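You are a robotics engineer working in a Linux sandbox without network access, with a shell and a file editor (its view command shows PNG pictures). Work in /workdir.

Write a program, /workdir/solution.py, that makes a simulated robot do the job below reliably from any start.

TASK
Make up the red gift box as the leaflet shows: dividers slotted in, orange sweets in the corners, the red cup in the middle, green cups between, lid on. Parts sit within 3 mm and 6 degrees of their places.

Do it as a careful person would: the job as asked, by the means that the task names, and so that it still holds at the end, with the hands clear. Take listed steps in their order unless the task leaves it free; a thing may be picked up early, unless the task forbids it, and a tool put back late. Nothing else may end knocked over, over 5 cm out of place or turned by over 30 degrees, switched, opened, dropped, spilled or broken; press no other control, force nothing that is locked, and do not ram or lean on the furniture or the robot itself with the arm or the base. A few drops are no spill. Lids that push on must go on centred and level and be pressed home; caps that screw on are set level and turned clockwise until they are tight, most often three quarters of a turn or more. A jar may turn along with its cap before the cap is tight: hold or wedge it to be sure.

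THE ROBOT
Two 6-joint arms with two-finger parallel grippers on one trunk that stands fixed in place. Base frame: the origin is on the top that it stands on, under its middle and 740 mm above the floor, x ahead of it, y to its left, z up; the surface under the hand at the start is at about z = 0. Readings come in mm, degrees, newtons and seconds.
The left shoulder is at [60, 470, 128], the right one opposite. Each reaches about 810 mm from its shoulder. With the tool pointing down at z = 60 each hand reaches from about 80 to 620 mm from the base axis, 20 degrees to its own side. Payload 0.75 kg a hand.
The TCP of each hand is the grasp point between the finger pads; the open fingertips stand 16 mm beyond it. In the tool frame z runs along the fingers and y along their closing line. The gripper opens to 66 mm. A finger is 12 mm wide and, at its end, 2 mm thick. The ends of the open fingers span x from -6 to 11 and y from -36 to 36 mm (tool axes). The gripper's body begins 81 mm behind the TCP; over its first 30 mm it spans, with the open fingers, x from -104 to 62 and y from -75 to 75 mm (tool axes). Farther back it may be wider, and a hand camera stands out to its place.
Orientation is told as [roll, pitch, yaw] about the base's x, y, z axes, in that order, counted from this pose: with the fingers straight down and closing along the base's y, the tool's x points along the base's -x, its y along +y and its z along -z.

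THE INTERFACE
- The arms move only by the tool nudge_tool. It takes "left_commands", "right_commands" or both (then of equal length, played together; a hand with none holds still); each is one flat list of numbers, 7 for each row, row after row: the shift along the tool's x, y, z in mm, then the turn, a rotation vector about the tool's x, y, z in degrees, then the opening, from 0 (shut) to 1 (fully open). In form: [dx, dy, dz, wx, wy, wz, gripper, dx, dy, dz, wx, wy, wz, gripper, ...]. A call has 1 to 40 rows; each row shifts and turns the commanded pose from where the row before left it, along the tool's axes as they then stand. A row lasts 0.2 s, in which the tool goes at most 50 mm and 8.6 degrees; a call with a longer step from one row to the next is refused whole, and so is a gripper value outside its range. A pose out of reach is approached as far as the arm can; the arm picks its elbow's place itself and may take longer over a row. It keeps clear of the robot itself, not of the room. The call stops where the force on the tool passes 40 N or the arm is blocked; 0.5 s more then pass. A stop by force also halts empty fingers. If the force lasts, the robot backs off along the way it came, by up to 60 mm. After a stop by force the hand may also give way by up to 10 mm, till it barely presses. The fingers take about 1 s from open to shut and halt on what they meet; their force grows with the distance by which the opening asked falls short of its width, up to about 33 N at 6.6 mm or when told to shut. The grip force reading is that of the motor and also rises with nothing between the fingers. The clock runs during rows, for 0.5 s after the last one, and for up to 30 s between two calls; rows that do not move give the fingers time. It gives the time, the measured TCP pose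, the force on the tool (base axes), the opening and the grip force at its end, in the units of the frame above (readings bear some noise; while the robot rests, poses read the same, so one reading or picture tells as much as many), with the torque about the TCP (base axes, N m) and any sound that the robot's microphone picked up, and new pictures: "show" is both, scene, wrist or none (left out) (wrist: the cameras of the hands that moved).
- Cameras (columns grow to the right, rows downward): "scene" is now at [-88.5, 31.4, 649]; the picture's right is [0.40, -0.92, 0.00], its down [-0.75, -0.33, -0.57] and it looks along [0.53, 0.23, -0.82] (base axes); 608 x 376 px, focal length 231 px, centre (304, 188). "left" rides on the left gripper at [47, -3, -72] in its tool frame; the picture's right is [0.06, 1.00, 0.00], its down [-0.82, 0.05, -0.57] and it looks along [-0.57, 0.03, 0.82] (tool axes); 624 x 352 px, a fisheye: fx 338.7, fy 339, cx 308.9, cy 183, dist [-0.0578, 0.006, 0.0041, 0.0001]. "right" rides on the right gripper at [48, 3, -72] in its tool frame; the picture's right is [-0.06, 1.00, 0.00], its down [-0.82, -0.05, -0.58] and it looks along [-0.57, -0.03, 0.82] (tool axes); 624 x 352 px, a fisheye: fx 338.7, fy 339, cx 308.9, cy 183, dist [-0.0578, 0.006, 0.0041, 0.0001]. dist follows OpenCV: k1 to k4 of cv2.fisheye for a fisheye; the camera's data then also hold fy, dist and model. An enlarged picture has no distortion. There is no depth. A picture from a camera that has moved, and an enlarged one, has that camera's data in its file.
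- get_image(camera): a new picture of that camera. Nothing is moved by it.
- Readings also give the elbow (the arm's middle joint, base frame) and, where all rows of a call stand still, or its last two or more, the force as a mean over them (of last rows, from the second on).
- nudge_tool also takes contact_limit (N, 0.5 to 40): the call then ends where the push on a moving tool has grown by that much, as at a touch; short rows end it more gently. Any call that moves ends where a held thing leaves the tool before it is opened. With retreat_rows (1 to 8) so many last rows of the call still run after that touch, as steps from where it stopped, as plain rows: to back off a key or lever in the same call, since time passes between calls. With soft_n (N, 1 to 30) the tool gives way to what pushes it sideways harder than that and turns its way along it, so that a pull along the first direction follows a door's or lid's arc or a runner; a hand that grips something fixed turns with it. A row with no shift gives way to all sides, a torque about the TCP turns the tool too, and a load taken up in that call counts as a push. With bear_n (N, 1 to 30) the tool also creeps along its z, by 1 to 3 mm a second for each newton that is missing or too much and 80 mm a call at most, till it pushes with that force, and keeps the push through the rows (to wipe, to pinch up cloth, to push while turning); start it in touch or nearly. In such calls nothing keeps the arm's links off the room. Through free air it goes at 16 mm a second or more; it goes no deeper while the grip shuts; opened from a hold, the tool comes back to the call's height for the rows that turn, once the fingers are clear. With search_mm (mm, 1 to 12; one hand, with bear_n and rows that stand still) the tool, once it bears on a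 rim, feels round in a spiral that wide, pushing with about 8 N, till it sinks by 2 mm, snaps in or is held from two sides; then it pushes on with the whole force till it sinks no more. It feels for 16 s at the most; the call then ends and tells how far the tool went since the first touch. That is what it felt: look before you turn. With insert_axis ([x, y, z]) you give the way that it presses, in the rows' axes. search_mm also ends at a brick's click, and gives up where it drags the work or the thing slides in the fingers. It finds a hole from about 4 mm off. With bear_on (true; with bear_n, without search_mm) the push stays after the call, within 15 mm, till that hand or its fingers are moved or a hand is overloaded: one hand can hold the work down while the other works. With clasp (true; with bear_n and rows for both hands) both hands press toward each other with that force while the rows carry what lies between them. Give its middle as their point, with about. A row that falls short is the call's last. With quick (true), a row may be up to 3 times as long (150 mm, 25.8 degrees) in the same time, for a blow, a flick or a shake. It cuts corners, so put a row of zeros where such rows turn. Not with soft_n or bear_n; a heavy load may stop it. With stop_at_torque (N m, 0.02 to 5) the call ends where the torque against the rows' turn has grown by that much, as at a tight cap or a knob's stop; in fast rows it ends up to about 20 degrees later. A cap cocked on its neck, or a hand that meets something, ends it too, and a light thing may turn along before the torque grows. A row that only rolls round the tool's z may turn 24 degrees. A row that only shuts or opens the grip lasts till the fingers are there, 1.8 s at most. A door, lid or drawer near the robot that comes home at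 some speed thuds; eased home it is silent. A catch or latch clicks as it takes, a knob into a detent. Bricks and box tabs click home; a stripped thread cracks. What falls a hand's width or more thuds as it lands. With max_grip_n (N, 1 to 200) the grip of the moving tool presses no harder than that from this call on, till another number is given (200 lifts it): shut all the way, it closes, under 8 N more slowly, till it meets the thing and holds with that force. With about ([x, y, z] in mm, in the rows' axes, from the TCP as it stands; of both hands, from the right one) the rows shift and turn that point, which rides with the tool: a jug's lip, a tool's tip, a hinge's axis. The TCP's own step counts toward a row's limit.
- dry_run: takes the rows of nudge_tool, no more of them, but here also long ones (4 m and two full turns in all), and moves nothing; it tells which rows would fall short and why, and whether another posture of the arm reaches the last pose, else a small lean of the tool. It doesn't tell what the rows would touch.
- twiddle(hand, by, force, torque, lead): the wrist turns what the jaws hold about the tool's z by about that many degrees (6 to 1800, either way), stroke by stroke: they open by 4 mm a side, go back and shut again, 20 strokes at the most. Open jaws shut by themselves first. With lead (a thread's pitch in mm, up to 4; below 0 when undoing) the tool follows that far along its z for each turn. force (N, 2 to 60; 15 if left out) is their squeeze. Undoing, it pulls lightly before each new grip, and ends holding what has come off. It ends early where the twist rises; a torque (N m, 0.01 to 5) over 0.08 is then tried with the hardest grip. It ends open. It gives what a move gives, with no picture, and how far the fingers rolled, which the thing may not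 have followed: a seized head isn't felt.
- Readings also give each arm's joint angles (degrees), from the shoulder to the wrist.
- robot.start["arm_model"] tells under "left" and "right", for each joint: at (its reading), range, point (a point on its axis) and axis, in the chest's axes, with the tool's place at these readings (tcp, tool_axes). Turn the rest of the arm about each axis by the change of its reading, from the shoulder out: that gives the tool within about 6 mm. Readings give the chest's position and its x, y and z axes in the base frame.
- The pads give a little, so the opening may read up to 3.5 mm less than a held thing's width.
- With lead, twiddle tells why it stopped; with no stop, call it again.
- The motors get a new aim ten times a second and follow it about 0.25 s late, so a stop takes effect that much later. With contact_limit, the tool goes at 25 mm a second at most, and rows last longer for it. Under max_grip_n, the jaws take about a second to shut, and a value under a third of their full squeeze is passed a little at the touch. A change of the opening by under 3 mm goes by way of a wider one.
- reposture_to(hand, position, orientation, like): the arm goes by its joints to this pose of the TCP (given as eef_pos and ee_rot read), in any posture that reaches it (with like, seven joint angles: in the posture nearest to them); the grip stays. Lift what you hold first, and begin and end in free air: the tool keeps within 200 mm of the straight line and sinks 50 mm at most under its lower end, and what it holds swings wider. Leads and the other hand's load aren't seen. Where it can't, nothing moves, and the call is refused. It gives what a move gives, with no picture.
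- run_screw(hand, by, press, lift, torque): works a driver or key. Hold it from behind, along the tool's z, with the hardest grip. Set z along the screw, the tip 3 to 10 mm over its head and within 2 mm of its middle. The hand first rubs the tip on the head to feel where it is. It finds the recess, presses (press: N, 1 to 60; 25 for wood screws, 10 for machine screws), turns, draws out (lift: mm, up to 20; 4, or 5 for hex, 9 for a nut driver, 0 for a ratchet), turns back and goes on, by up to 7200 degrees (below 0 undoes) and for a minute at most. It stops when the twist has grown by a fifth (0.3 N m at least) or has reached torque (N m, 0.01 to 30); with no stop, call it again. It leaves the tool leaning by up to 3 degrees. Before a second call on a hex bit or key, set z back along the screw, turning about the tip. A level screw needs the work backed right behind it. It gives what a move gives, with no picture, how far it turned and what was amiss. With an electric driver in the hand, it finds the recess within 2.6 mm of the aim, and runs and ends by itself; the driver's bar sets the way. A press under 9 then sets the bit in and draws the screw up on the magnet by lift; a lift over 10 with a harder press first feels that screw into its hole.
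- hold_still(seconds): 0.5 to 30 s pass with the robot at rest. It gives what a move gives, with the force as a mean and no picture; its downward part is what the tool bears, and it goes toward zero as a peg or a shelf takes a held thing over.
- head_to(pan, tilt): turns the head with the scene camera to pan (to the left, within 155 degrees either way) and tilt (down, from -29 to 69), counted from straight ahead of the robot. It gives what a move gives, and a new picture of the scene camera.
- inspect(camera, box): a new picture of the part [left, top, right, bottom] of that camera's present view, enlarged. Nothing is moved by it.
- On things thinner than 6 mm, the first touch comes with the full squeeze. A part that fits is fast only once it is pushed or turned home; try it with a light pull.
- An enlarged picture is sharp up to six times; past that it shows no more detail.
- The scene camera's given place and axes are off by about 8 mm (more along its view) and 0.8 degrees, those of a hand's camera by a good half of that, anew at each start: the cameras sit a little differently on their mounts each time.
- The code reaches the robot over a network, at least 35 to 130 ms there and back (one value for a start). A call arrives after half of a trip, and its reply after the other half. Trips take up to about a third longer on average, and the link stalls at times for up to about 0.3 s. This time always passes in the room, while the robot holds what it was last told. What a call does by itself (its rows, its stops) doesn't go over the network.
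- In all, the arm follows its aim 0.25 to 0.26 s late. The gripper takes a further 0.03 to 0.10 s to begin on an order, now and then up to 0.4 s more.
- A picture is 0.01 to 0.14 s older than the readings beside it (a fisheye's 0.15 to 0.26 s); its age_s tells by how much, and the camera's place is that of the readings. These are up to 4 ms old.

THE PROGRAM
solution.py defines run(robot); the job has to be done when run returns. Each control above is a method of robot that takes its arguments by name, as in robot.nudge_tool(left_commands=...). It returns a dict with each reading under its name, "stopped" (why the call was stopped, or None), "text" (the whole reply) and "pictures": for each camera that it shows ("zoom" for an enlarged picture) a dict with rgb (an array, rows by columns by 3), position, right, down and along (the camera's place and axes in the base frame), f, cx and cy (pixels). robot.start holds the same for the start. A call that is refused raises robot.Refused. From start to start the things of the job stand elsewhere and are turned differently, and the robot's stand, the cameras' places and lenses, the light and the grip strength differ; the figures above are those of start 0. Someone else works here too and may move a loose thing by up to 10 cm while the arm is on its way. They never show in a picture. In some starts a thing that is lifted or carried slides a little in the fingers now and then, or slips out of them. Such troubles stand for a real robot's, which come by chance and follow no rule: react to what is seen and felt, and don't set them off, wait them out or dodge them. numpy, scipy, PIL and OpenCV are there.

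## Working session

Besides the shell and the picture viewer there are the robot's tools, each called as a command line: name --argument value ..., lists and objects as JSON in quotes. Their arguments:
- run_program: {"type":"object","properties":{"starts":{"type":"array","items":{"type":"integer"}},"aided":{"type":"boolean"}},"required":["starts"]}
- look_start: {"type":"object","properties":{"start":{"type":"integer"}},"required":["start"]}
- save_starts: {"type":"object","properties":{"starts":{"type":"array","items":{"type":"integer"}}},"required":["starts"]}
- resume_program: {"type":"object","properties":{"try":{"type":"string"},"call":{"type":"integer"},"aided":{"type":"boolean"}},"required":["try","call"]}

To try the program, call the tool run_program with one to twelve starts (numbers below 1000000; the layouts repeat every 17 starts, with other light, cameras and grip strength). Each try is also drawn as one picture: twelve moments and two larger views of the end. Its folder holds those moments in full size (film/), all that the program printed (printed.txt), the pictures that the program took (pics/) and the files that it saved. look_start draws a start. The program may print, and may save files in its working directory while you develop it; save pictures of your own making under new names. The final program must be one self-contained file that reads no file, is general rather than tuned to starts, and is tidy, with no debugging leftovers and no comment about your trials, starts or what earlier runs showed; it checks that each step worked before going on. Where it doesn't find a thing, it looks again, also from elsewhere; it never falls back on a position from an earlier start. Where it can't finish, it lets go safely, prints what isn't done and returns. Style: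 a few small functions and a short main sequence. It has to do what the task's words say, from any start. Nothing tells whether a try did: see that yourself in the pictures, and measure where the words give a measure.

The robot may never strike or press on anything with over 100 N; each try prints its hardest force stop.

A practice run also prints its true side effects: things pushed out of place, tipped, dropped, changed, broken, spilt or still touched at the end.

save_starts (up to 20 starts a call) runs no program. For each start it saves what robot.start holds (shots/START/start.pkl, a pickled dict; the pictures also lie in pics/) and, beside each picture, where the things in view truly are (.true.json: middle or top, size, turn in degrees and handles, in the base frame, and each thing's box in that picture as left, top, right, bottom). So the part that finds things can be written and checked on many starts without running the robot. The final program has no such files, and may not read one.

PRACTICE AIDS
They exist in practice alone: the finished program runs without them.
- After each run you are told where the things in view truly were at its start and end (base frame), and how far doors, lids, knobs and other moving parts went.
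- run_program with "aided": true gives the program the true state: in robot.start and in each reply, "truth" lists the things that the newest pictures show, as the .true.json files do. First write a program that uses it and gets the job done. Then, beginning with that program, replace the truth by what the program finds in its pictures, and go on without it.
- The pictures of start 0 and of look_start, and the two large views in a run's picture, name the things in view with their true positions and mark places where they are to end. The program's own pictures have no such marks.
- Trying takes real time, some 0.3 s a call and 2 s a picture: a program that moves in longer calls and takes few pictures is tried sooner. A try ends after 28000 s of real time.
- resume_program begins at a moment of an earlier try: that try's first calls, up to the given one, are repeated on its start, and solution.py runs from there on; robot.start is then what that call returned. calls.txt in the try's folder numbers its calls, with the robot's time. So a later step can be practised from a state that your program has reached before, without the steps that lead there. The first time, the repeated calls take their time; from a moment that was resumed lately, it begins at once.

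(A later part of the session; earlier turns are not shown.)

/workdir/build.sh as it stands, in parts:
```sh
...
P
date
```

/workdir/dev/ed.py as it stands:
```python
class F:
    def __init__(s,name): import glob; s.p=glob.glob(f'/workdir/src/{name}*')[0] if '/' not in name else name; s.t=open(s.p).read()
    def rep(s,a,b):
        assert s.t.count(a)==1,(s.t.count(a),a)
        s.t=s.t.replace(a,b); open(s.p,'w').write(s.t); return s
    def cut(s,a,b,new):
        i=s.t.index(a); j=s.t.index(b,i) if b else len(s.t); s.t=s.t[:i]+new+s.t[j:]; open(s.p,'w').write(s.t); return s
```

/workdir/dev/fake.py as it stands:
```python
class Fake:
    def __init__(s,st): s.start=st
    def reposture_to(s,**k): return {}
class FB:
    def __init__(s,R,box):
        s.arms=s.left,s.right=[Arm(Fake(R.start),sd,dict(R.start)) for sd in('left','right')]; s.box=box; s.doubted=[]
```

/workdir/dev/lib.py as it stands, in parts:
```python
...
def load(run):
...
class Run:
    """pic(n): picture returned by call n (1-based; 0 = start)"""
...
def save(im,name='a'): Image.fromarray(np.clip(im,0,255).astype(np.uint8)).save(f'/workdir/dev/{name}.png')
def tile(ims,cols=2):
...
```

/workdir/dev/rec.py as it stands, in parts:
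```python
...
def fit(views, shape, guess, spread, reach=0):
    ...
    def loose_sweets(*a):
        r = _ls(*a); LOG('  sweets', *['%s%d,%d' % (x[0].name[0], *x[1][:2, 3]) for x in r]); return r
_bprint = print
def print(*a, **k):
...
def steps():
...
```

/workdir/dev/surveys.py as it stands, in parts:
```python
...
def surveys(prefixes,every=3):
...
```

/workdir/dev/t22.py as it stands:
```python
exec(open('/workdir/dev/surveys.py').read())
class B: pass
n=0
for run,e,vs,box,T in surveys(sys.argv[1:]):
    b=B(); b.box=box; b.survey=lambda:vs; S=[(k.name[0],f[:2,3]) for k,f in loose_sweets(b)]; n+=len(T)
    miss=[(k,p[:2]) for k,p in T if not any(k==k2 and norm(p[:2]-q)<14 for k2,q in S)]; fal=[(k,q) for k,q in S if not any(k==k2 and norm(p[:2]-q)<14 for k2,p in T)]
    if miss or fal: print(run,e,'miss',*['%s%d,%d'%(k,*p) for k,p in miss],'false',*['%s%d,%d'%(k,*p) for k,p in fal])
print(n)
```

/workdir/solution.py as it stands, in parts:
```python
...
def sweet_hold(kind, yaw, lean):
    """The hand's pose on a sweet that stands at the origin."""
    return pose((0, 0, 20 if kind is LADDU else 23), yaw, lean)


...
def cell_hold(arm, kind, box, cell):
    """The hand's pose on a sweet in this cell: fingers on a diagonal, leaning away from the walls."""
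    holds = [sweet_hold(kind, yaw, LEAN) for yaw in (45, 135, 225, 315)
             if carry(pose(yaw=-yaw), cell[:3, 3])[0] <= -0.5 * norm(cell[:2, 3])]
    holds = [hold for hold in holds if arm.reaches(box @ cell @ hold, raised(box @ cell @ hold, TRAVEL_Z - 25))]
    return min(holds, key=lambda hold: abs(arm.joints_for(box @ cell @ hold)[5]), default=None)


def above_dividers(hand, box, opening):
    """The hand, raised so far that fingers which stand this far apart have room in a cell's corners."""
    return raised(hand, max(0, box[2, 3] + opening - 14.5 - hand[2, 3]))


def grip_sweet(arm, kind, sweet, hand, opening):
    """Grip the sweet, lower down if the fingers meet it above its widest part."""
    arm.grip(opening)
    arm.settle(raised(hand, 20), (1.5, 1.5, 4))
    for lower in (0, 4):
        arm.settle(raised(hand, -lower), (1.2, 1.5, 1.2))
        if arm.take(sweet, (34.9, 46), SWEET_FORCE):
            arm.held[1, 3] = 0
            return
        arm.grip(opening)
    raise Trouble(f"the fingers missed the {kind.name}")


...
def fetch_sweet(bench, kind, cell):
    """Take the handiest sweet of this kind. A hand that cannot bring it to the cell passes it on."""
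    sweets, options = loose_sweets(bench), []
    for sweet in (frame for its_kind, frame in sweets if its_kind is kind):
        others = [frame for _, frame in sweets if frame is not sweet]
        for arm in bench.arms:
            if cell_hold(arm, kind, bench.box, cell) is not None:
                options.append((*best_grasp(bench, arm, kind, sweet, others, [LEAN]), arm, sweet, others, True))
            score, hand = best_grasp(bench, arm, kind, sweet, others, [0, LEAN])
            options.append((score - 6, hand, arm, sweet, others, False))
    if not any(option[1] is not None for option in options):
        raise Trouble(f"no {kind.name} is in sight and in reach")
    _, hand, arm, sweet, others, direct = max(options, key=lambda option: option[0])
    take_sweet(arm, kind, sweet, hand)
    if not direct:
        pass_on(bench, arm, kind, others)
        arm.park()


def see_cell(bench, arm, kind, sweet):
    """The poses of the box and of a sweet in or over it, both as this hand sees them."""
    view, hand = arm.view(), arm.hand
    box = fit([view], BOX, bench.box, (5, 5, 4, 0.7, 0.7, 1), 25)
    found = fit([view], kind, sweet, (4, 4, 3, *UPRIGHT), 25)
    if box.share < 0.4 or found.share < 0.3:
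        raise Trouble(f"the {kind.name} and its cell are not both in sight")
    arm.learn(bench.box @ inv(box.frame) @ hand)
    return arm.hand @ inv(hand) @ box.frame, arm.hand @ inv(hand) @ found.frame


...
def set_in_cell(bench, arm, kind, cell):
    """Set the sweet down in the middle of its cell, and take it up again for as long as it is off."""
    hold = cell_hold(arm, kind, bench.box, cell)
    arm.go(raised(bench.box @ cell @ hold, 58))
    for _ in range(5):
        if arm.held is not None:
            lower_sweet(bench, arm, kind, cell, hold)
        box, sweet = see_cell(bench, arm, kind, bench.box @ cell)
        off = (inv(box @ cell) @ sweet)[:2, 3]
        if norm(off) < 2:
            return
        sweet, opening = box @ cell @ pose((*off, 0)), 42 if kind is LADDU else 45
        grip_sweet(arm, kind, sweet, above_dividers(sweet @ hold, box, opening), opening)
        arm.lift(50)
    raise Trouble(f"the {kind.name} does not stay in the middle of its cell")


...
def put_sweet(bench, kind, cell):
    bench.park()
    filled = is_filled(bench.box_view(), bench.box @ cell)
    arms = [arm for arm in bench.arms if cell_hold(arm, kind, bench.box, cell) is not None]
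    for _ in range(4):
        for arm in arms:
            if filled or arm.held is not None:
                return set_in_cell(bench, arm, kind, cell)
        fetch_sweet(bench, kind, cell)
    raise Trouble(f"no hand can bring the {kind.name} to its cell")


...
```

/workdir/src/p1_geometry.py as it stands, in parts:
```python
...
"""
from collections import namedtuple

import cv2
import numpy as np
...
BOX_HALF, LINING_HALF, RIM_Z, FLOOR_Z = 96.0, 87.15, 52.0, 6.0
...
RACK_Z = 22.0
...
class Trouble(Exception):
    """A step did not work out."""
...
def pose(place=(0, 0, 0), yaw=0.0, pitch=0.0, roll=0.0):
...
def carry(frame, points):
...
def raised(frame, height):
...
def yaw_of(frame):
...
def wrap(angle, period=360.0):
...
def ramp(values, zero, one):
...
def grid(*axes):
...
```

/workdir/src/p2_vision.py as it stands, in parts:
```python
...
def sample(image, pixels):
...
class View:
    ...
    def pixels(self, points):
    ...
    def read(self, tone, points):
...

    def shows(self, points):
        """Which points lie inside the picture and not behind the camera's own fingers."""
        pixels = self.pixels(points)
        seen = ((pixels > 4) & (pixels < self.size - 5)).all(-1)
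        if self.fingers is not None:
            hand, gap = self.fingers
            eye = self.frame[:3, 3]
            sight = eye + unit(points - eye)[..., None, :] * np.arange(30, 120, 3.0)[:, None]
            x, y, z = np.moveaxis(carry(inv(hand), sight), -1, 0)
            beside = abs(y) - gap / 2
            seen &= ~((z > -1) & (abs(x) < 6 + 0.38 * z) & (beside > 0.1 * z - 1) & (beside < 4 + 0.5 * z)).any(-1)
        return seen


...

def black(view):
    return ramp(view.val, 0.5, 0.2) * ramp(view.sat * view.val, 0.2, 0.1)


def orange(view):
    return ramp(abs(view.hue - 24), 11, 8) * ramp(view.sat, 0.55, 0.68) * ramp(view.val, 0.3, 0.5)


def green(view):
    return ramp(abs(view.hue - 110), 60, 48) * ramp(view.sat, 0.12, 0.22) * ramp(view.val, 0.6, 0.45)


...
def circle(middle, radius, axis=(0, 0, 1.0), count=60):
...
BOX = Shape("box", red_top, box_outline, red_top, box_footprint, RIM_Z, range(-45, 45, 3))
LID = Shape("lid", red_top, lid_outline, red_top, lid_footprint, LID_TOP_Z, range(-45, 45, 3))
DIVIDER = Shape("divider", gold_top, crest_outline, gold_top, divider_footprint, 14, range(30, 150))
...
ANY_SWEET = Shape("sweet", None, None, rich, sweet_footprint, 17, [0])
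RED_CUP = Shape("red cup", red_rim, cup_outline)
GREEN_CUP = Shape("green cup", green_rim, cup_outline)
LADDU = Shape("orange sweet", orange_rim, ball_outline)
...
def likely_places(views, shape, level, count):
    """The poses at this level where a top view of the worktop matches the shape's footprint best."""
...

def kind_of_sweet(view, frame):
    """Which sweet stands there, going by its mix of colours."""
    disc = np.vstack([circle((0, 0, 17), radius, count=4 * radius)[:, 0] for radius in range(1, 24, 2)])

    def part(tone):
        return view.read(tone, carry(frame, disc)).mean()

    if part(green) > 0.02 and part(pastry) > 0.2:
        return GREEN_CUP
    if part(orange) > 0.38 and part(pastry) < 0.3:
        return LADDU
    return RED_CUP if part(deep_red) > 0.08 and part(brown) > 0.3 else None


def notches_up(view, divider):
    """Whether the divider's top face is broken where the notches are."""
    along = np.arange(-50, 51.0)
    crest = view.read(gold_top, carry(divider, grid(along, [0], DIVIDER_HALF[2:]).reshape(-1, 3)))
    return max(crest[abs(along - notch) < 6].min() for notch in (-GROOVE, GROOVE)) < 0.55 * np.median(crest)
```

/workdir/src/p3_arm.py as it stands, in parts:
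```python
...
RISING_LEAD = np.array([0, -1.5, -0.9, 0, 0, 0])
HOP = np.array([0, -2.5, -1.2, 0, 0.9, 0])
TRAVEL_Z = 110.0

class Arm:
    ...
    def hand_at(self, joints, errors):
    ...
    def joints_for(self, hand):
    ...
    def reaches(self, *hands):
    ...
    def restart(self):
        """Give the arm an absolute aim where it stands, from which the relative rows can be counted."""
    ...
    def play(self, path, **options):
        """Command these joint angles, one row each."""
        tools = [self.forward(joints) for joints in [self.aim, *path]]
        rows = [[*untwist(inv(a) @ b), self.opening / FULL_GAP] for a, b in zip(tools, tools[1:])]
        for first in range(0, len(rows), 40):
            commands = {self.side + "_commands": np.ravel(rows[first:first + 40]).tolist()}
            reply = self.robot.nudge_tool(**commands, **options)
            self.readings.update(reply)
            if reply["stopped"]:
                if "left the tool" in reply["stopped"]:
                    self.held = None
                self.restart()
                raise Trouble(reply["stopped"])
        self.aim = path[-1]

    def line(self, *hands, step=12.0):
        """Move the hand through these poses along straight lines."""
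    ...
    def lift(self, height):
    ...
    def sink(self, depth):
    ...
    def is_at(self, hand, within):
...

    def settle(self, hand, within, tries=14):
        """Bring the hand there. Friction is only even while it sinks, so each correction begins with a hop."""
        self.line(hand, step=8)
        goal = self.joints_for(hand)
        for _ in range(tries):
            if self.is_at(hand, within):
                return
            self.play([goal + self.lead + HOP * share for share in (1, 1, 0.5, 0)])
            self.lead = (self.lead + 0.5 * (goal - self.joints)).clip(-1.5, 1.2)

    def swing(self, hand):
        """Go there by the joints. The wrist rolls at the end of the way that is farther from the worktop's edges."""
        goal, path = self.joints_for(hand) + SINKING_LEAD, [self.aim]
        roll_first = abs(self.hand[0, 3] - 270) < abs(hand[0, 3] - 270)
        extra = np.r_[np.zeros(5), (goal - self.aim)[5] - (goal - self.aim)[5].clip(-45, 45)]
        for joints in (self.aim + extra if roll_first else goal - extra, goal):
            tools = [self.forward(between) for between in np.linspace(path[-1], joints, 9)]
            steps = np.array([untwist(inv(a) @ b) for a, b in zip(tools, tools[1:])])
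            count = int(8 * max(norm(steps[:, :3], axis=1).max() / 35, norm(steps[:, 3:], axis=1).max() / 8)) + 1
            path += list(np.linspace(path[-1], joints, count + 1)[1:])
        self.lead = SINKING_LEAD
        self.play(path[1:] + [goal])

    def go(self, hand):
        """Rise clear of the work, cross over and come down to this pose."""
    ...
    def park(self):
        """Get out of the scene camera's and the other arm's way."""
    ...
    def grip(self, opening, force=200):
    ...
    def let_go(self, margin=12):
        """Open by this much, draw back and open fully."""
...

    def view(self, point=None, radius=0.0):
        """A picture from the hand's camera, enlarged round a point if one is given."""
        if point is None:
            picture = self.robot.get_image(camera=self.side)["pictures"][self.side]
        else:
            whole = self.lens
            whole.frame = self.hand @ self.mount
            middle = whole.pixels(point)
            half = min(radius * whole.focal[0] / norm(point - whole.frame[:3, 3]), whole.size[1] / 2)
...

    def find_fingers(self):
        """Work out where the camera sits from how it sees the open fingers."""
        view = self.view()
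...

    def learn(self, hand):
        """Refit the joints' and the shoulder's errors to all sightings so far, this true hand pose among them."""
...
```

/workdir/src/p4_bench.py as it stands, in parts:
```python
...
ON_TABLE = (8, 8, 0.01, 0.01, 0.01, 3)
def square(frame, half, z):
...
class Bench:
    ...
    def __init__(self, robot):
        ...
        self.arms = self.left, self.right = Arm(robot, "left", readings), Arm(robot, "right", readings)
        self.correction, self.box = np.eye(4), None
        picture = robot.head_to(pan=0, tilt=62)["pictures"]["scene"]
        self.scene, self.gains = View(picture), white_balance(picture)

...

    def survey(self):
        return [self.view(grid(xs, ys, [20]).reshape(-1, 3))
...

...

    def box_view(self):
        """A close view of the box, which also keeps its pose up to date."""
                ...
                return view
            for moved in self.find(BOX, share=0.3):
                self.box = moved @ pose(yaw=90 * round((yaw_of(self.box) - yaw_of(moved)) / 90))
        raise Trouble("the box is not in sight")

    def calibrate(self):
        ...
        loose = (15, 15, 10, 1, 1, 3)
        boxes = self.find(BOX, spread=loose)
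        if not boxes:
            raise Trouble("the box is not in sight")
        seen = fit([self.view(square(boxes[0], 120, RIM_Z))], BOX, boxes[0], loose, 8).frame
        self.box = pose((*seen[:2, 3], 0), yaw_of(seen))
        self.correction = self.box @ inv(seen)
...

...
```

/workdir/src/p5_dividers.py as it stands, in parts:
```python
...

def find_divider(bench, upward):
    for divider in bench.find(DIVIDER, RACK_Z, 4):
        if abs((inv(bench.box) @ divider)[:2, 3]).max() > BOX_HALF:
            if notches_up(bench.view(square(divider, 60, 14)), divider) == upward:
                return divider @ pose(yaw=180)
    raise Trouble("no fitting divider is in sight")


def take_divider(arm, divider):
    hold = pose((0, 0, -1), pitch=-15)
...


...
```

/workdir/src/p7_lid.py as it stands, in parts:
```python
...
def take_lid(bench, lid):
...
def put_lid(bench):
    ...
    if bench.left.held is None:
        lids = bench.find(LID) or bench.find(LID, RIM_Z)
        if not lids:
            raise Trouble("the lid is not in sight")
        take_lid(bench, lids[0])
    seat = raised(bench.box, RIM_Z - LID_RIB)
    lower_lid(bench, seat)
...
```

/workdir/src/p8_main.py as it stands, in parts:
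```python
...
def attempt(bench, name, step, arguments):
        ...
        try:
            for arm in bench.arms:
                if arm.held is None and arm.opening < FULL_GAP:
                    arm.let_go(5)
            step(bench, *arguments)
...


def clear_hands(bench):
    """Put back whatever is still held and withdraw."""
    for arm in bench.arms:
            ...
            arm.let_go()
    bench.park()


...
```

```bash
cd /workdir && cat > dev/t33.py <<'E'
exec(open('/workdir/dev/surveys.py').read())
def wood(view): return ramp(abs(view.hue-31),10,7)*ramp(abs(view.sat-0.45),0.15,0.1)
ims=[];seen=set()
for run,e,vs,box,T in surveys(['020']):
    if run in seen: continue
    seen.add(run)
    P=grid(np.arange(620,-60,-2.5),np.arange(480,-500,-2.5),[0])[:,:,0]; top=np.zeros((*P.shape[:2],3),np.float32); w=np.zeros(P.shape[:2],np.float32)
    for v in vs:
        top=np.where(v.shows(P)[...,None],sample(v.rgb,v.pixels(P)),top); w=np.where(v.shows(P),sample(wood(v).astype(np.float32),v.pixels(P)),w)
    top[...,2]+=w*70
    cv2.rectangle(top,(int((480-110)/2.5),int((620-200)/2.5)),(int(520/2.5),int(520/2.5)),(0,255,0))
    ims.append(top)
save(tile(ims,4))
E
python3 dev/t33.py
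```

```text
(no output)
```

View /workdir/dev/a.png

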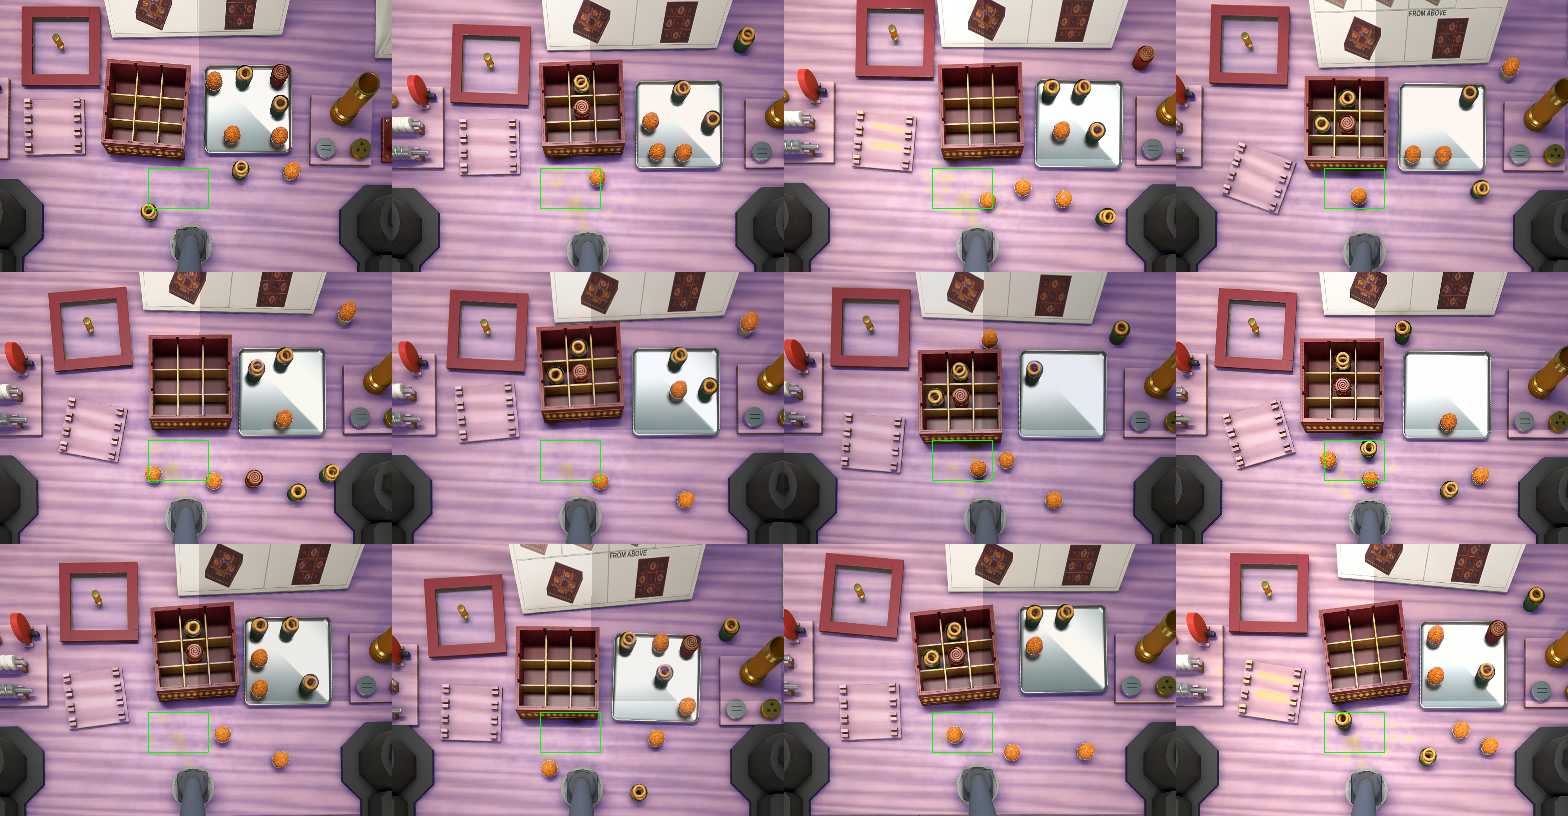

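```bash
cd /workdir && cat > dev/t34.py <<'E'
# per placement: verification offsets (sweet vs cell as the hand sees them) and truth
exec(open('/workdir/dev/lib.py').read())
KN={'RED_CUP':'cup of fried coils','GREEN_CUP':'cup of fried rings','LADDU':'orange laddu'}
A=[]
for run in sorted(glob.glob('/workdir/runs/%s*'%sys.argv[1])):
    R=Run(os.path.basename(run)); fs=pickle.load(open(R.dir+'/fits.pkl','rb')); out=[]; last=None
    for a,b in zip(fs,fs[1:]):
        if a[0]=='BOX' and b[0] in KN and a[5][0][0]==b[5][0][0] and b[5][0][3] is not None and b[5][0][3][1]>55:
            p=(inv(a[4])@b[4])[:3,3]; cell=np.round(p[:2]/59); off=p[:2]-59*cell
            T=R.calls[b[5][0][0]-1][2].get('truth') or []; tb=[t for t in T if t['name']=='red gift box']; to=np.array([np.nan]*2)
            if tb:
                B=pose((*tb[0]['centre'][:2],0),yaw_of(a[4])+wrap(tb[0]['yaw']-yaw_of(a[4]),90))
                to=min((carry(inv(B),t['centre'])[:2]-59*cell for t in T if t['name']==KN[b[0]]),key=norm,default=to)
            A.append([b[0]=='LADDU',norm(off),norm(to),norm(off-to),p[2]])
            out.append(('>' if last==tuple(cell) else ' '+b[0][0])+'%.1f/%.1f'%(norm(off),norm(to))); last=tuple(cell)
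    print(os.path.basename(run)[4:],''.join(out))
A=np.array(A)
for k in (0,1): print(np.nanpercentile(A[A[:,0]==k,1:],[50,90,98],axis=0).T.tolist().__repr__() if 0 else np.nanpercentile(A[A[:,0]==k,1:],[50,90,98],axis=0).T.ravel())
E
python3 dev/t34.py 020; python3 dev/t34.py 019
```

```text
start51  R0.5/1.0 G0.3/0.9 G1.0/1.3 G1.1/0.1 G1.2/1.1 L1.5/0.8
start52  R7.9/7.1>1.2/1.4 G0.4/0.1 G0.7/1.1 G0.5/0.1 G0.9/nan L0.5/0.9 L3.7/4.3>0.7/0.9 L1.0/1.1 L1.8/2.3
start54  R0.5/0.0 G0.6/0.9 G1.1/0.1 G0.7/1.0 G1.4/0.9 L1.2/1.3 L0.7/0.1 L0.6/0.9 L0.6/1.3
start55  R0.7/1.0 G0.9/1.0 G0.1/0.0 G1.0/1.4 G0.3/0.0 L6.5/6.7>10.2/4.2>3.3/4.2>1.7/1.4 L3.4/4.0>2.1/1.4>0.4/1.4 L0.8/1.4 L0.6/1.0
start56  R1.3/1.4 G0.9/1.0 G1.5/1.4 G0.4/1.0
start57  R0.3/nan G1.2/1.1 G1.9/2.1 G1.1/1.1 G1.6/0.9 L0.6/0.2 L0.7/0.2 L0.4/1.0 L1.0/nan
start58  R0.1/nan G1.4/1.4 G0.5/0.0 G1.4/2.0 G1.4/nan L2.5/2.0>1.4/2.0 L3.3/3.6>0.7/0.0 L1.1/1.5 L0.8/1.4
start59  R2.0/nan>0.8/nan G1.1/2.2 G1.3/1.0 G1.5/1.0 G1.7/1.0 L0.5/0.0 L1.4/1.4 L0.6/1.0 L1.8/2.0
start61  R0.5/1.0 G0.7/0.9 G1.1/1.4 G1.0/1.1 G1.4/1.1 L0.7/1.0 L1.4/1.8 L0.7/0.8 L0.5/1.3
start62  R1.1/0.0 G0.9/1.0 G1.5/1.0 G0.8/1.0 G1.9/2.2 L0.8/0.0 L2.7/2.2>0.6/1.4 L1.2/1.4 L1.0/1.0
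start65  R0.9/nan G0.7/0.3 G0.2/0.3 G0.5/0.8 G0.7/1.8 L1.9/1.6 L1.0/1.4 L1.0/1.0 L2.2/2.0>1.0/1.6
start66  R0.4/0.0 G1.4/1.0 G1.0/0.9 G0.4/0.9 G1.3/1.6
[1.  1.5 2.  1.  1.7 2.2 0.6 1.1 1.5 4.3 7.9 9.6]
[1.  3.3 6.8 1.4 3.8 4.6 0.8 1.3 3.  6.4 7.6 9.4]
start19  R0.3/nan G0.6/0.9 G0.4/0.2 G0.9/0.9 G0.8/1.9 L1.7/1.3 L2.2/2.0>0.7/0.8 L0.8/1.3 L1.5/nan
start26  R1.6/nan G0.5/0.3 G0.8/1.5 G0.5/0.8 G1.5/1.4 L1.1/0.4 L1.2/0.4 L0.7/1.0 L0.6/nan
start29  R0.6/0.0 G0.7/0.2 G1.3/0.9 G1.2/0.2 G1.6/2.4 L1.8/0.2 L0.6/1.0 L1.5/2.0 L1.0/nan
start30  R0.5/1.4 G0.6/1.0 G1.0/1.3 G0.6/1.0 G1.3/1.0 L1.9/3.4 L1.4/1.3 L0.8/0.9 L1.5/0.7
[0.8 1.5 1.6 0.9 1.6 2.2 0.7 1.3 1.4 5.3 8.1 8.6]
[1.2 1.8 2.1 1.  2.  3.  1.  1.6 1.6 6.3 6.6 6.7]
```

```bash
cd /workdir && cp -r src dev/src_020 && cat > /tmp/e1.py <<'E'
exec(open('/workdir/dev/ed.py').read())
F('p1').rep("from collections import namedtuple\n","from collections import namedtuple\nfrom itertools import product\n")
f=F('p2')
f.rep("ramp(abs(view.hue - 24), 11, 8) * ramp(view.sat, 0.55, 0.68) * ramp(view.val, 0.3, 0.5)","ramp(abs(view.hue - 27), 14, 11) * ramp(view.sat, 0.55, 0.65) * ramp(view.val, 0.3, 0.5)")
f.rep("ramp(abs(view.hue - 110), 60, 48)","ramp(abs(view.hue - 120), 56, 48)")
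f.rep('''def black(view):''','''def wood(view):
    return ramp(abs(view.hue - 31), 12, 9) * ramp(abs(view.sat - 0.42), 0.19, 0.15)


def black(view):''')
f.rep('''    def shows(self, points):''','''    def part(self, tone, middle, radius):
        """How much of a level disc has this tone."""
        disc = np.vstack([circle(middle, ring, count=4 * ring)[:, 0] for ring in range(1, radius + 1, 2)])
        return self.read(tone, disc).mean()

    def shows(self, points):''')
f.cut("def kind_of_sweet","def notches_up",'''def central_view(views, point):
    return min(views, key=lambda view: abs(view.pixels(point) / view.size - 0.5).max())


def kind_of_sweet(view, frame):
    """Which sweet stands there, going by its mix of colours."""
    def part(tone):
        return view.part(tone, carry(frame, (0, 0, 17)), 23)

    if part(green) > 0.015 and part(pastry) > 0.2:
        return GREEN_CUP
    if part(deep_red) > 0.08 and part(brown) > 0.3:
        return RED_CUP
    return LADDU if part(orange) > 0.5 else None


''')
f=F('p3')
f.rep("HOP = np.array([0, -2.5, -1.2, 0, 0.9, 0])\n","")
f.rep('''            if reply["stopped"]:
                if "left the tool" in reply["stopped"]:
                    self.held = None
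                self.restart()
                raise Trouble(reply["stopped"])
''','''            if "left the tool" in reply["text"]:
                self.held = None
            if reply["stopped"] or "out of reach" in reply["text"]:
                self.restart()
                raise Trouble(reply["stopped"] or "the hand fell short of its aim")
''')
f.cut("    def settle(","    def swing(",'''    def hop(self, joints):
        """A rise of shoulder and elbow, with the wrist turned so that the fingertips go straight up."""
        def change(wrist):
            return np.r_[0, -2.5, -1.2, wrist, 0]

        def drift(wrist):
            return (self.hand_at(joints + change(wrist), self.errors) - self.hand_at(joints, self.errors))[:2, 3]

        return change(least_squares(drift, (0, 2)).x)

    def settle(self, hand, within):
        """Bring the hand there. Friction is only even while it sinks, so each correction begins with a hop."""
        self.line(hand, step=8)
        goal = self.joints_for(hand)
        for _ in range(8):
            if self.is_at(hand, within):
                return
            self.play(goal + self.lead + np.outer((1, 1, 0.5, 0), self.hop(goal)))
            self.lead = (self.lead + 0.5 * (goal - self.joints)).clip(-1.3, 0.7)

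''')
f.rep('''    def view(self, point=None''','''    def put_back(self):
        """Return a held thing to where it was taken from."""
        if self.held is not None:
            self.go(raised(self.taken_at, 30))
            self.settle(self.taken_at, (1, 1, 2))
            self.let_go()

    def view(self, point=None''')
f.rep('''    def find_fingers(self):''','''    def look_round(self):
        """Pictures of this arm's half of the worktop from several places."""
        side, back, views = np.sign(self.shoulder[1]), self.hand, []
        for x, y, yaw in ((200, 280, 0), (340, 260, -80), (170, 270, -100)):
            self.go(pose((x, side * y, 190), side * yaw))
            views.append(self.view())
        self.go(back)
        return views

    def find_fingers(self):''')
f=F('p4')
f.rep("        self.correction, self.box = np.eye(4), None\n","        self.correction, self.box = np.eye(4), None\n        self.sweets, self.doubted = [], []\n")
f.cut("    def survey(self):","    def box_view",'''    def surveys(self):
        """Sets of views of the worktop: first the scene camera's, then those of each free hand."""
        yield [self.view(grid(xs, ys, [20]).reshape(-1, 3))
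               for xs in ((-70, 260), (230, 640)) for ys in ((-500, 20), (-20, 500))]
        for arm in self.arms:
            if arm.held is None:
                yield from ([view] for view in arm.look_round())

    def find(self, shape, levels=(0,), spread=ON_TABLE, share=0.65, wanted=lambda frame: True):
        for views in self.surveys():
            for level in levels:
                for frame in likely_places(views, shape, level, 6):
                    found = fit(views, shape, frame, spread, 8)
                    if found.share > share and wanted(found.frame):
                        return found.frame
        raise Trouble(f"no fitting {shape.name} is in sight")

    def is_outside(self, thing):
        return abs((inv(self.box) @ thing)[:2, 3]).max() > BOX_HALF + 10

''')
f.rep('''            for moved in self.find(BOX, share=0.3):
                self.box = moved @ pose(yaw=90 * round((yaw_of(self.box) - yaw_of(moved)) / 90))
''','''            moved = self.find(BOX, share=0.3)
            self.box = moved @ pose(yaw=90 * round((yaw_of(self.box) - yaw_of(moved)) / 90))
''')
f.rep('''        boxes = self.find(BOX, spread=loose)
        if not boxes:
            raise Trouble("the box is not in sight")
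        seen = fit([self.view(square(boxes[0], 120, RIM_Z))], BOX, boxes[0], loose, 8).frame
''','''        rough = self.find(BOX, spread=loose)
        seen = fit([self.view(square(rough, 120, RIM_Z))], BOX, rough, loose, 25).frame
''')
f=F('p5')
f.cut("def find_divider","def take_divider",'''def find_divider(bench, upward):
    def wanted(divider):
        view = bench.view(square(divider, 60, 14))
        return bench.is_outside(divider) and notches_up(view, fit([view], DIVIDER, divider, ON_TABLE, 20).frame) == upward

    return bench.find(DIVIDER, [RACK_Z], wanted=wanted) @ pose(yaw=180)


''')
f=F('p7')
f.rep('''        lids = bench.find(LID) or bench.find(LID, RIM_Z)
        if not lids:
            raise Trouble("the lid is not in sight")
        take_lid(bench, lids[0])
''','''        take_lid(bench, bench.find(LID, (0, RIM_Z)))
''')
f=F('p8')
f.cut('''    """Put back whatever''','''    bench.park()''','''    for arm in bench.arms:
        arm.put_back()
''')
E
python3 /tmp/e1.py && cat > src/p6_sweets.py <<'E'


# ---------------------------------------------------------------- sweets

LEAN = 22.0
SWEET_FORCE = 10
UPRIGHT = (0.01, 0.01, 0.01)
FINGER_POINTS = np.array([(x * (5 + 0.3 * up), y * (31 + 0.5 * up), up)
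                          for up in range(0, 70, 10) for x in (-1, 1) for y in (-1, 1)])
BODY_POINTS = np.array([(x, y * half, z) for x, half, z in ((104, 35, 97), (65, 35, 97), (30, 75, 97), (-30, 75, 97),
                                                           (-62, 15, 82), (104, 35, 160), (0, 40, 240))
                        for y in (-1, 0, 1)])

Grasp = namedtuple("Grasp", "score arm sweet hold", defaults=[-np.inf, None, None, None])


def sweet_hold(kind, yaw, lean):
    """The hand's pose on a sweet that stands at the origin."""
    if kind is LADDU:
        return pose((0, 0, 19.5), yaw, lean) @ pose((-2, 0, 0))
    return pose((0, 0, 23), yaw, lean)


def loose_sweets(bench, views):
    """The kind and pose of each sweet outside the box, but for places where a hand has twice seen none."""
    for frame in likely_places(views, ANY_SWEET, 2, 45):
        view = central_view(views, frame[:3, 3])
        kind = kind_of_sweet(view, frame)
        if kind and bench.is_outside(frame) and sum(norm(frame - place) < 15 for place in bench.doubted) < 2:
            found = fit([view], kind, frame, (8, 8, 1, *UPRIGHT), 10)
            if found.share > (0.35 if kind is GREEN_CUP else 0.52):
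                yield kind, found.frame


def free_spots(views):
    """Bare places on the worktop between the robot and the box."""
    spots = grid(range(100, 200, 30), range(-150, 151, 30), [0]).reshape(-1, 3)
    return [pose(spot) for spot in spots if central_view(views, spot).part(wood, spot, 30) > 0.9]


def clearance(bench, points, sweet):
    """How near these points come to the worktop, the box, the other sweets, the mast and the arms' bases."""
    posts = [(0, 0, 45, 700), *((*arm.shoulder[:2], 115, 200) for arm in bench.arms),
             *((*other[:2, 3], 23, 42) for _, other in bench.sweets if other is not sweet)]
    gaps = [np.maximum(norm(points[:, :2] - (x, y), axis=1) - radius, points[:, 2] - top) for x, y, radius, top in posts]
    to_box = np.maximum(abs(carry(inv(bench.box), points)[:, :2]).max(1) - BOX_HALF, points[:, 2] - RIM_Z)
    return np.min([*gaps, to_box, points[:, 2]])


def best_grasp(bench, arms, kind, sweets, lean):
    """The grasp with the most room round it. The hand's body is kept over the work, where nothing tall stands."""
    work = np.vstack([square(bench.box, BOX_HALF, 0), [(120, -300, 0), (120, 300, 0), (400, -250, 0)]])
    work, best = cv2.convexHull(work[:, :2].astype(np.float32)), Grasp()
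    for arm, sweet, yaw in product(arms, sweets, range(0, 360, 15)):
        hold = sweet_hold(kind, yaw, lean)
        hand = sweet @ hold
        if arm.reaches(hand, raised(hand, TRAVEL_Z - 20)):
            body = carry(hand, BODY_POINTS)
            room = clearance(bench, np.vstack([carry(hand, FINGER_POINTS), body]), sweet)
            beyond = np.mean([max(0, -cv2.pointPolygonTest(work, point[:2].tolist(), True)) for point in body])
            score = min(room, 14) - 0.1 * beyond - 0.01 * abs(arm.joints_for(hand)[5])
            if score > best.score:
                best = Grasp(score, arm, sweet, hold)
    return best


def best_relay(bench, takers, kind, sweets, spots):
    """A score, and the grasps with which a hand picks a sweet up and sets it down where a taker can grip it well."""
    takes, best = [best_grasp(bench, takers, kind, [spot], LEAN) for spot in spots], (-np.inf, None, None)
    for arm, lean in product(bench.arms, (0, 11, 22, 33, 44)):
        pick = best_grasp(bench, [arm], kind, sweets, lean)
        for take in takes:
            if min(pick.score, take.score) > best[0]:
                put = best_grasp(bench, [arm], kind, [take.sweet], lean)
                score = min(pick.score, put.score, take.score) + 0.1 * (put.score + take.score - 28)
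                best = max(best, (score, pick, put), key=lambda relay: relay[0])
    return best


def grip_sweet(arm, sweet, hand, opening):
    """Grip the sweet and tell whether the fingers have it at its widest part."""
    arm.grip(opening)
    arm.settle(raised(hand, 20), (1.5, 1.5, 4))
    arm.settle(hand, (1.2, 1.5, 1.2))
    if arm.take(sweet, (34.9, 46), SWEET_FORCE):
        arm.held[1, 3] = 0
        return True
    arm.let_go(opening - arm.gap)
    return False


def take_sweet(bench, kind, grasp):
    _, arm, sweet, hold = grasp
    for lower in (0, 3):
        arm.go(raised(sweet @ hold, 38))
        sweet, share = fit([arm.view()], kind, sweet, (10, 10, 4, *UPRIGHT), 50)
        if share < 0.55:
            bench.doubted.append(grasp.sweet)
            raise Trouble(f"the {kind.name} is not where it was seen")
        if grip_sweet(arm, sweet, raised(sweet @ hold, -lower), 56):
            return
    raise Trouble(f"the fingers missed the {kind.name}")


def set_down(grasp):
    arm, hand = grasp.arm, grasp.sweet @ grasp.hold
    arm.go(raised(hand, 12 - (hand @ arm.held)[2, 3]))
    arm.sink(arm.load[2, 3] + 1)
    arm.let_go()
    arm.park()


def fetch_sweet(bench, kind, takers):
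    """Let one of the takers grip the handiest sweet of this kind, or first have one moved to where they can."""
    for views in bench.surveys():
        bench.sweets = list(loose_sweets(bench, views))
        sweets = [frame for its_kind, frame in bench.sweets if its_kind is kind]
        direct = best_grasp(bench, takers, kind, sweets, LEAN)
        if sweets and direct.score < 6:
            score, pick, put = best_relay(bench, takers, kind, sweets, free_spots(views))
            if score > direct.score + 6:
                take_sweet(bench, kind, pick)
                return set_down(put)
        if direct.arm:
            return take_sweet(bench, kind, direct)
    bench.doubted.clear()
    raise Trouble(f"no {kind.name} is in sight and in reach")


def cell_hold(arm, kind, box, cell):
    """The hand's pose on a sweet in this cell: fingers on a diagonal, leaning away from the walls."""
    holds = [sweet_hold(kind, yaw, LEAN) for yaw in (45, 135, 225, 315)
             if carry(pose(yaw=-yaw), cell[:3, 3])[0] <= -0.5 * norm(cell[:2, 3])]
    holds = [hold for hold in holds if arm.reaches(box @ cell @ hold, raised(box @ cell @ hold, TRAVEL_Z - 25))]
    return min(holds, key=lambda hold: abs(arm.joints_for(box @ cell @ hold)[5]), default=None)


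def above_dividers(hand, box, opening):
    """The hand, raised so far that fingers which stand this far apart have room in a cell's corners."""
    return raised(hand, max(0, box[2, 3] + opening - 14.5 - hand[2, 3]))


def see_cell(bench, arm, kind, cell):
    """The poses of the box and of the sweet in the fingers or in the cell, both as this hand sees them."""
    view, hand = arm.view(), arm.hand
    box = fit([view], BOX, bench.box, (5, 5, 4, 0.7, 0.7, 1), 25)
    if arm.held is None:
        found = fit([view], kind, box.frame @ cell, (4, 4, 1, *UPRIGHT), 25)
    else:
        found = fit([view], kind, arm.load, (4, 4, 3, *UPRIGHT), 25)
    if box.share < 0.4 or found.share < 0.3:
        raise Trouble(f"the {kind.name} and its cell are not both in sight")
    arm.learn(bench.box @ inv(box.frame) @ hand)
    return arm.hand @ inv(hand) @ box.frame, arm.hand @ inv(hand) @ found.frame


def lower_sweet(bench, arm, kind, cell, hold):
    box, sweet = see_cell(bench, arm, kind, cell)
    hand = box @ cell @ hold
    hand[:3, 3] += (raised(box @ cell, 2) - hand @ inv(arm.hand) @ sweet)[:3, 3]
    hand = above_dividers(hand, box, arm.gap + 5)
    arm.settle(raised(hand, 30), (1.5, 1.5, 3))
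    arm.settle(hand, (0.8, 1, 2))
    arm.let_go(5)


def set_in_cell(bench, arm, kind, cell):
    """Set the sweet down in the middle of its cell, and take it up again for as long as it is off."""
    hold = cell_hold(arm, kind, bench.box, cell)
    arm.go(raised(bench.box @ cell @ hold, 58))
    for allowed in (1.8, 1.8, 2, 2.3, 2.6):
        if arm.held is not None:
            lower_sweet(bench, arm, kind, cell, hold)
        box, sweet = see_cell(bench, arm, kind, cell)
        off = (inv(box @ cell) @ sweet)[:2, 3]
        if norm(off) < allowed:
            return
        sweet, opening = box @ cell @ pose((*off, 0)), 42 if kind is LADDU else 45
        if grip_sweet(arm, sweet, above_dividers(sweet @ hold, box, opening), opening):
            arm.lift(50)
    raise Trouble(f"the {kind.name} does not stay in the middle of its cell")


def put_sweet(bench, kind, cell):
    bench.park()
    filled = bench.box_view().part(fried, carry(bench.box @ cell, (0, 0, 28)), 9) > 0.5
    takers = [arm for arm in bench.arms if cell_hold(arm, kind, bench.box, cell) is not None]
    for _ in range(4):
        for arm in bench.arms:
            if arm in takers and (filled or arm.held is not None):
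                return set_in_cell(bench, arm, kind, cell)
            arm.put_back()
        fetch_sweet(bench, kind, takers)
    raise Trouble(f"no hand can bring the {kind.name} to its cell")
E
sed -i "s/r = _ls(\*a); LOG/r = list(_ls(*a)); LOG/" dev/rec.py
sed -i 's/b=B(); b.box=box; b.survey=lambda:vs;/b=Bench.__new__(Bench); b.box=box; b.doubted=[];/; s/loose_sweets(b)/loose_sweets(b,vs)/' dev/t22.py
./build.sh dev/rec.py && time python3 dev/t22.py 018 019 020
```

```text
built 1252 lines
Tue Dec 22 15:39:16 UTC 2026
020_start55 355 miss o435,-343 false
020_start56 421 miss o94,-50 g110,-331 false
020_start56 427 miss o110,95 false
020_start56 433 miss o501,-373 false
020_start56 436 miss o94,-50 g109,-331 false
354
real	0m51.685s
user	0m51.467s
sys	0m0.390s
```

```bash
cd /workdir && ls shots | tr '\n' ' '; ls shots/0 shots/0/pics; cat > dev/t35.py <<'E'
# dry planning of all sweets on the true layouts
exec(open('/workdir/dev/lib.py').read()); exec(open('/workdir/dev/fake.py').read())
K={'cup of fried coils':RED_CUP,'cup of fried rings':GREEN_CUP,'orange laddu':LADDU}
class R0: pass
def take_sweet(b,kind,g):
    b.all=[s for s in b.all if s[1] is not g.sweet]; b.kind=kind; b.got=True; b.out.append('%s%s%.0f'%(kind.name[0],g.arm.side[0].upper(),g.score)+('(%d,%d)'%(*g.sweet[:2,3],) if g.score<3 else ''))
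def set_down(g): b.all.append((b.kind,g.sweet)); b.got=False; b.out.append('->[%d,%d|%d %.0f]'%(*g.sweet[:2,3],round(np.degrees(np.arccos(g.hold[2,2]))),g.score))
loose_sweets=lambda b,v:b.all
free_spots=lambda v:[pose(s) for s in grid(range(100,200,30),range(-150,151,30),[0]).reshape(-1,3) if all(norm(s[:2]-f[:2,3])>48 for _,f in b.all) and abs(carry(inv(b.box),s))[:2].max()>125 and not (s[0]>165 and s[1]<-60)]
for st in map(int,sys.argv[1:]):
    R=R0(); R.start=pickle.load(open(f'/workdir/shots/{st}/start.pkl','rb'))
    T={}
    for f in glob.glob(f'/workdir/shots/{st}/pics/*.true.json'):
        j=json.load(open(f))
        for t in (j if isinstance(j,list) else j['things']): T[tuple(t['centre'])]=t
    T=list(T.values()); tb=[t for t in T if t['name']=='red gift box'][0]
    b=FB(R,pose((*tb['centre'][:2],0),wrap(tb['yaw'],90))); b.all=[(K[t['name']],pose((*t['centre'][:2],2))) for t in T if t['name'] in K]; b.surveys=lambda:[0]; b.out=[str(len(b.all))]
    for name,fn,args in steps():
        if fn is put_sweet:
            kind,cell=args; takers=[a for a in b.arms if cell_hold(a,kind,b.box,cell) is not None]; b.got=False
            for i in range(4):
                if b.got: break
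                try: fetch_sweet(b,kind,takers)
                except Trouble as e: b.out.append('NONE%d'%len(takers)); break
    print(st,*b.out)
E
time python3 dev/t35.py $(seq 0 16)
```

```text
0 1 10 11 12 13 14 15 16 2 3 4 5 6 7 8 9 shots/0:
pics
start.pkl

shots/0/pics:
000_left.json
000_left.png
000_left.true.json
000_right.json
000_right.png
000_right.true.json
000_scene.json
000_scene.png
000_scene.true.json
0 9 rR12 gL13 gL12 gR13 ->[190,0|11 14] gL14 gR13 ->[160,0|22 14] gL14 oL13 NONE0 oL12 oR14 ->[160,0|22 14] oL14
1 9 rR9 gR14 gR13 gR12 gR2(516,-382) oR14 oR14 oR14 oR14
2 9 rR13 gR14 gL13 gR13 ->[130,-60|44 13] gL13 gR5 oL12 oR14 ->[160,-30|22 14] oL13 oR13 ->[160,-30|22 14] oL13 oR13 ->[160,-60|44 13] oL13
3 9 rR3 gR13 gR13 gR13 gR12 oR14 oR14 oR13 oR13
4 9 rR12 gL14 gR14 gR13 gR13 oL13 oL13 oR14 ->[130,0|22 13] oL13 oR10 ->[160,-90|44 13] oL13
5 9 rR13 gR14 gR13 gR11 gR11 ->[160,-120|44 13] gR14 oR14 oL13 oR12 oR2(499,-392)
6 9 rR9 gL11 gR14 gR13 gR12 oR14 oR12 oR11 oR2(473,-412)
7 9 rR12 gR14 gR14 gR13 gR9 oL11 oL9 oL13 oR12 ->[160,-90|44 13] oL13
8 9 rR5 gR14 gR13 ->[160,-60|22 14] gL13 gR13 ->[190,-60|44 14] gL13 gR11 oL14 oL13 oR14 ->[160,30|0 13] oL13 oR14 ->[160,-60|44 13] oL13Traceback (most recent call last):
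  File "/workdir/dev/t35.py", line 16, in <module>
    T=list(T.values()); tb=[t for t in T if t['name']=='red gift box'][0]
                           ~~~~~~~~~~~~~~~~~~~~~~~~~~~~~~~~~~~~~~~~~~~^^^
IndexError: list index out of range

real	0m41.899s
user	0m41.871s
sys	0m0.071s
```

```bash
cd /workdir && cat > dev/t36.py <<'E'
exec(open('/workdir/dev/lib.py').read()); exec(open('/workdir/dev/fake.py').read())
R=Run('020_start51'); b=FB(R,None); print(b.left.limits, b.left.upper,b.left.fore,b.left.palm)
for f in sorted(glob.glob('shots/*/pics/000_scene.true.json'),key=lambda f:int(f.split('/')[1])):
    j=json.load(open(f)); j=j if isinstance(j,list) else j['things']
    print(f.split('/')[1],[(t['centre'][:2],round(wrap(t['yaw'],90))) for t in j if t['name']=='red gift box'],end=' ')
print()
for box in (pose((345,110,0),-5),pose((345,110,0),8),pose((360,70,0),0),pose((255,110,0),0)):
  for c,yaw in (((1,1),225),((1,-1),135),((-1,1),315),((-1,-1),45)):
    h=box@pose((59*c[0],59*c[1],6))@sweet_hold(LADDU,yaw,22)
    print(box[:2,3],c,*[(a.side[0],a.joints_for(h).round(),a.joints_for(raised(h,85)).round()[[2,4]]) for a in b.arms])
E
python3 dev/t36.py | sed 's/array//g; s/\.,/,/g; s/  */ /g'; grep -n "STEP\|PRINT" runs/018_start17/log.txt | tail -12
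```

```text
[[-175. -104. 2. -175. -105. -175.]
 [ 175. 70. 178. 175. 126. 175.]] 305.8698089056846 300.0203659753784 199.7242849530322
0 [([322.0, 109.0], -3)] 1 [([340.0, 14.0], 2)] 2 [([305.0, 61.0], -4)] 3 [([325.0, -8.0], 1)] 4 [([305.0, 45.0], 0)] 5 [([323.0, -12.0], 0)] 6 [([344.0, -2.0], 3)] 7 [([290.0, 61.0], 1)] 8 [([318.0, 67.0], 0)] 10 [([323.0, -10.0], 3)] 11 [([274.0, 58.0], -1)] 14 [([310.0, 51.0], 5)] 15 [([327.0, 4.0], 7)] 16 [([255.0, -5.0], 0)] 
[345. 110.] (1, 1) ('l', ([-51, -51, 78, 24, 65, 78.]), ([71, 77.])) ('r', ([ 64, -9, 0, -9, 78, -156.]), ([ 0, 85.]))
[345. 110.] (1, -1) ('l', ([-52, -50, 78, 1, 40, 178.]), ([70, 54.])) ('r', ([ 64, -9, 0, -21, 107, -71.]), ([ 0, 113.]))
[345. 110.] (-1, 1) ('l', ([-52, -51, 79, -1, 84, -1.]), ([71, 98.])) ('r', ([ 64, -9, 0, 20, 89, 115.]), ([ 0, 96.]))
[345. 110.] (-1, -1) ('l', ([-52, -51, 78, -25, 64, -81.]), ([71, 76.])) ('r', ([ 64, -9, 0, 10, 118, 27.]), ([ 0, 126.]))
[345. 110.] (1, 1) ('l', ([-51, -51, 79, 23, 70, 66.]), ([71, 82.])) ('r', ([ 64, -9, 0, -4, 77, -169.]), ([ 0, 84.]))
[345. 110.] (1, -1) ('l', ([-52, -50, 78, 8, 41, 160.]), ([70, 55.])) ('r', ([ 64, -9, 0, -22, 102, -83.]), ([ 0, 109.]))
[345. 110.] (-1, 1) ('l', ([-52, -51, 79, -5, 83, -13.]), ([71, 97.])) ('r', ([ 64, -9, 0, 22, 94, 103.]), ([ 0, 101.]))
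[345. 110.] (-1, -1) ('l', ([-52, -51, 78, -25, 59, -92.]), ([71, 71.])) ('r', ([ 64, -9, 0, 5, 120, 12.]), ([ 0, 127.]))
[360. 70.] (1, 1) ('l', ([-53, -43, 66, 23, 72, 74.]), ([57, 85.])) ('r', ([ 61, -9, 0, -6, 78, -164.]), ([ 0, 85.]))
[360. 70.] (1, -1) ('l', ([-53, -43, 65, 4, 46, 170.]), ([56, 60.])) ('r', ([ 61, -9, 0, -22, 104, -79.]), ([ 0, 111.]))
[360. 70.] (-1, 1) ('l', ([-53, -44, 66, -3, 89, -8.]), ([ 58, 103.])) ('r', ([ 61, -9, 0, 21, 92, 108.]), ([ 0, 99.]))
[360. 70.] (-1, -1) ('l', ([-53, -43, 65, -24, 66, -89.]), ([57, 79.])) ('r', ([ 61, -9, 0, 7, 120, 18.]), ([ 0, 127.]))
[255. 110.] (1, 1) ('l', ([-61, -59, 92, 23, 65, 62.]), ([85, 78.])) ('r', ([ 71, -9, 0, -10, 79, -154.]), ([ 0, 87.]))
[255. 110.] (1, -1) ('l', ([-61, -59, 92, 10, 36, 156.]), ([84, 50.])) ('r', ([ 71, -9, 0, -21, 108, -69.]), ([ 0, 115.]))
[255. 110.] (-1, 1) ('l', ([-62, -59, 92, -6, 78, -14.]), ([85, 92.])) ('r', ([ 72, -9, 0, 20, 89, 118.]), ([ 0, 96.]))
[255. 110.] (-1, -1) ('l', ([-62, -59, 92, -27, 53, -91.]), ([84, 66.])) ('r', ([ 71, -9, 0, 11, 118, 30.]), ([ 0, 126.]))
38:[134] STEP divider [0.0 -29.5]
53:[179] STEP divider [0.0 29.5]
68:[225] STEP red cup [0.0 0.0]
71:[235] PRINT red cup: the red cup is no longer where it was
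83:[265] STEP green cup [59.0 0.0]
95:[294] STEP green cup [0.0 59.0]
107:[323] STEP green cup [0.0 -59.0]
124:[378] STEP green cup [-59.0 0.0]
141:[432] STEP orange sweet [59.0 59.0]
150:[455] PRINT orange sweet: the left arm stopped: stopped in row 3 (left hand): the held thing left the tool; the commanded pose is now the measured one
161:[486] PRINT orange sweet: the left arm stopped: stopped in row 5 (left hand): the force on the tool passed its limit at 48 N (the readings are from after the stop); the commanded pose is now the measured one
182:[507] PRINT orange sweet: the right arm stopped: stopped in row 4 (right hand): the held thing left the tool; the commanded pose is now the measured one
```

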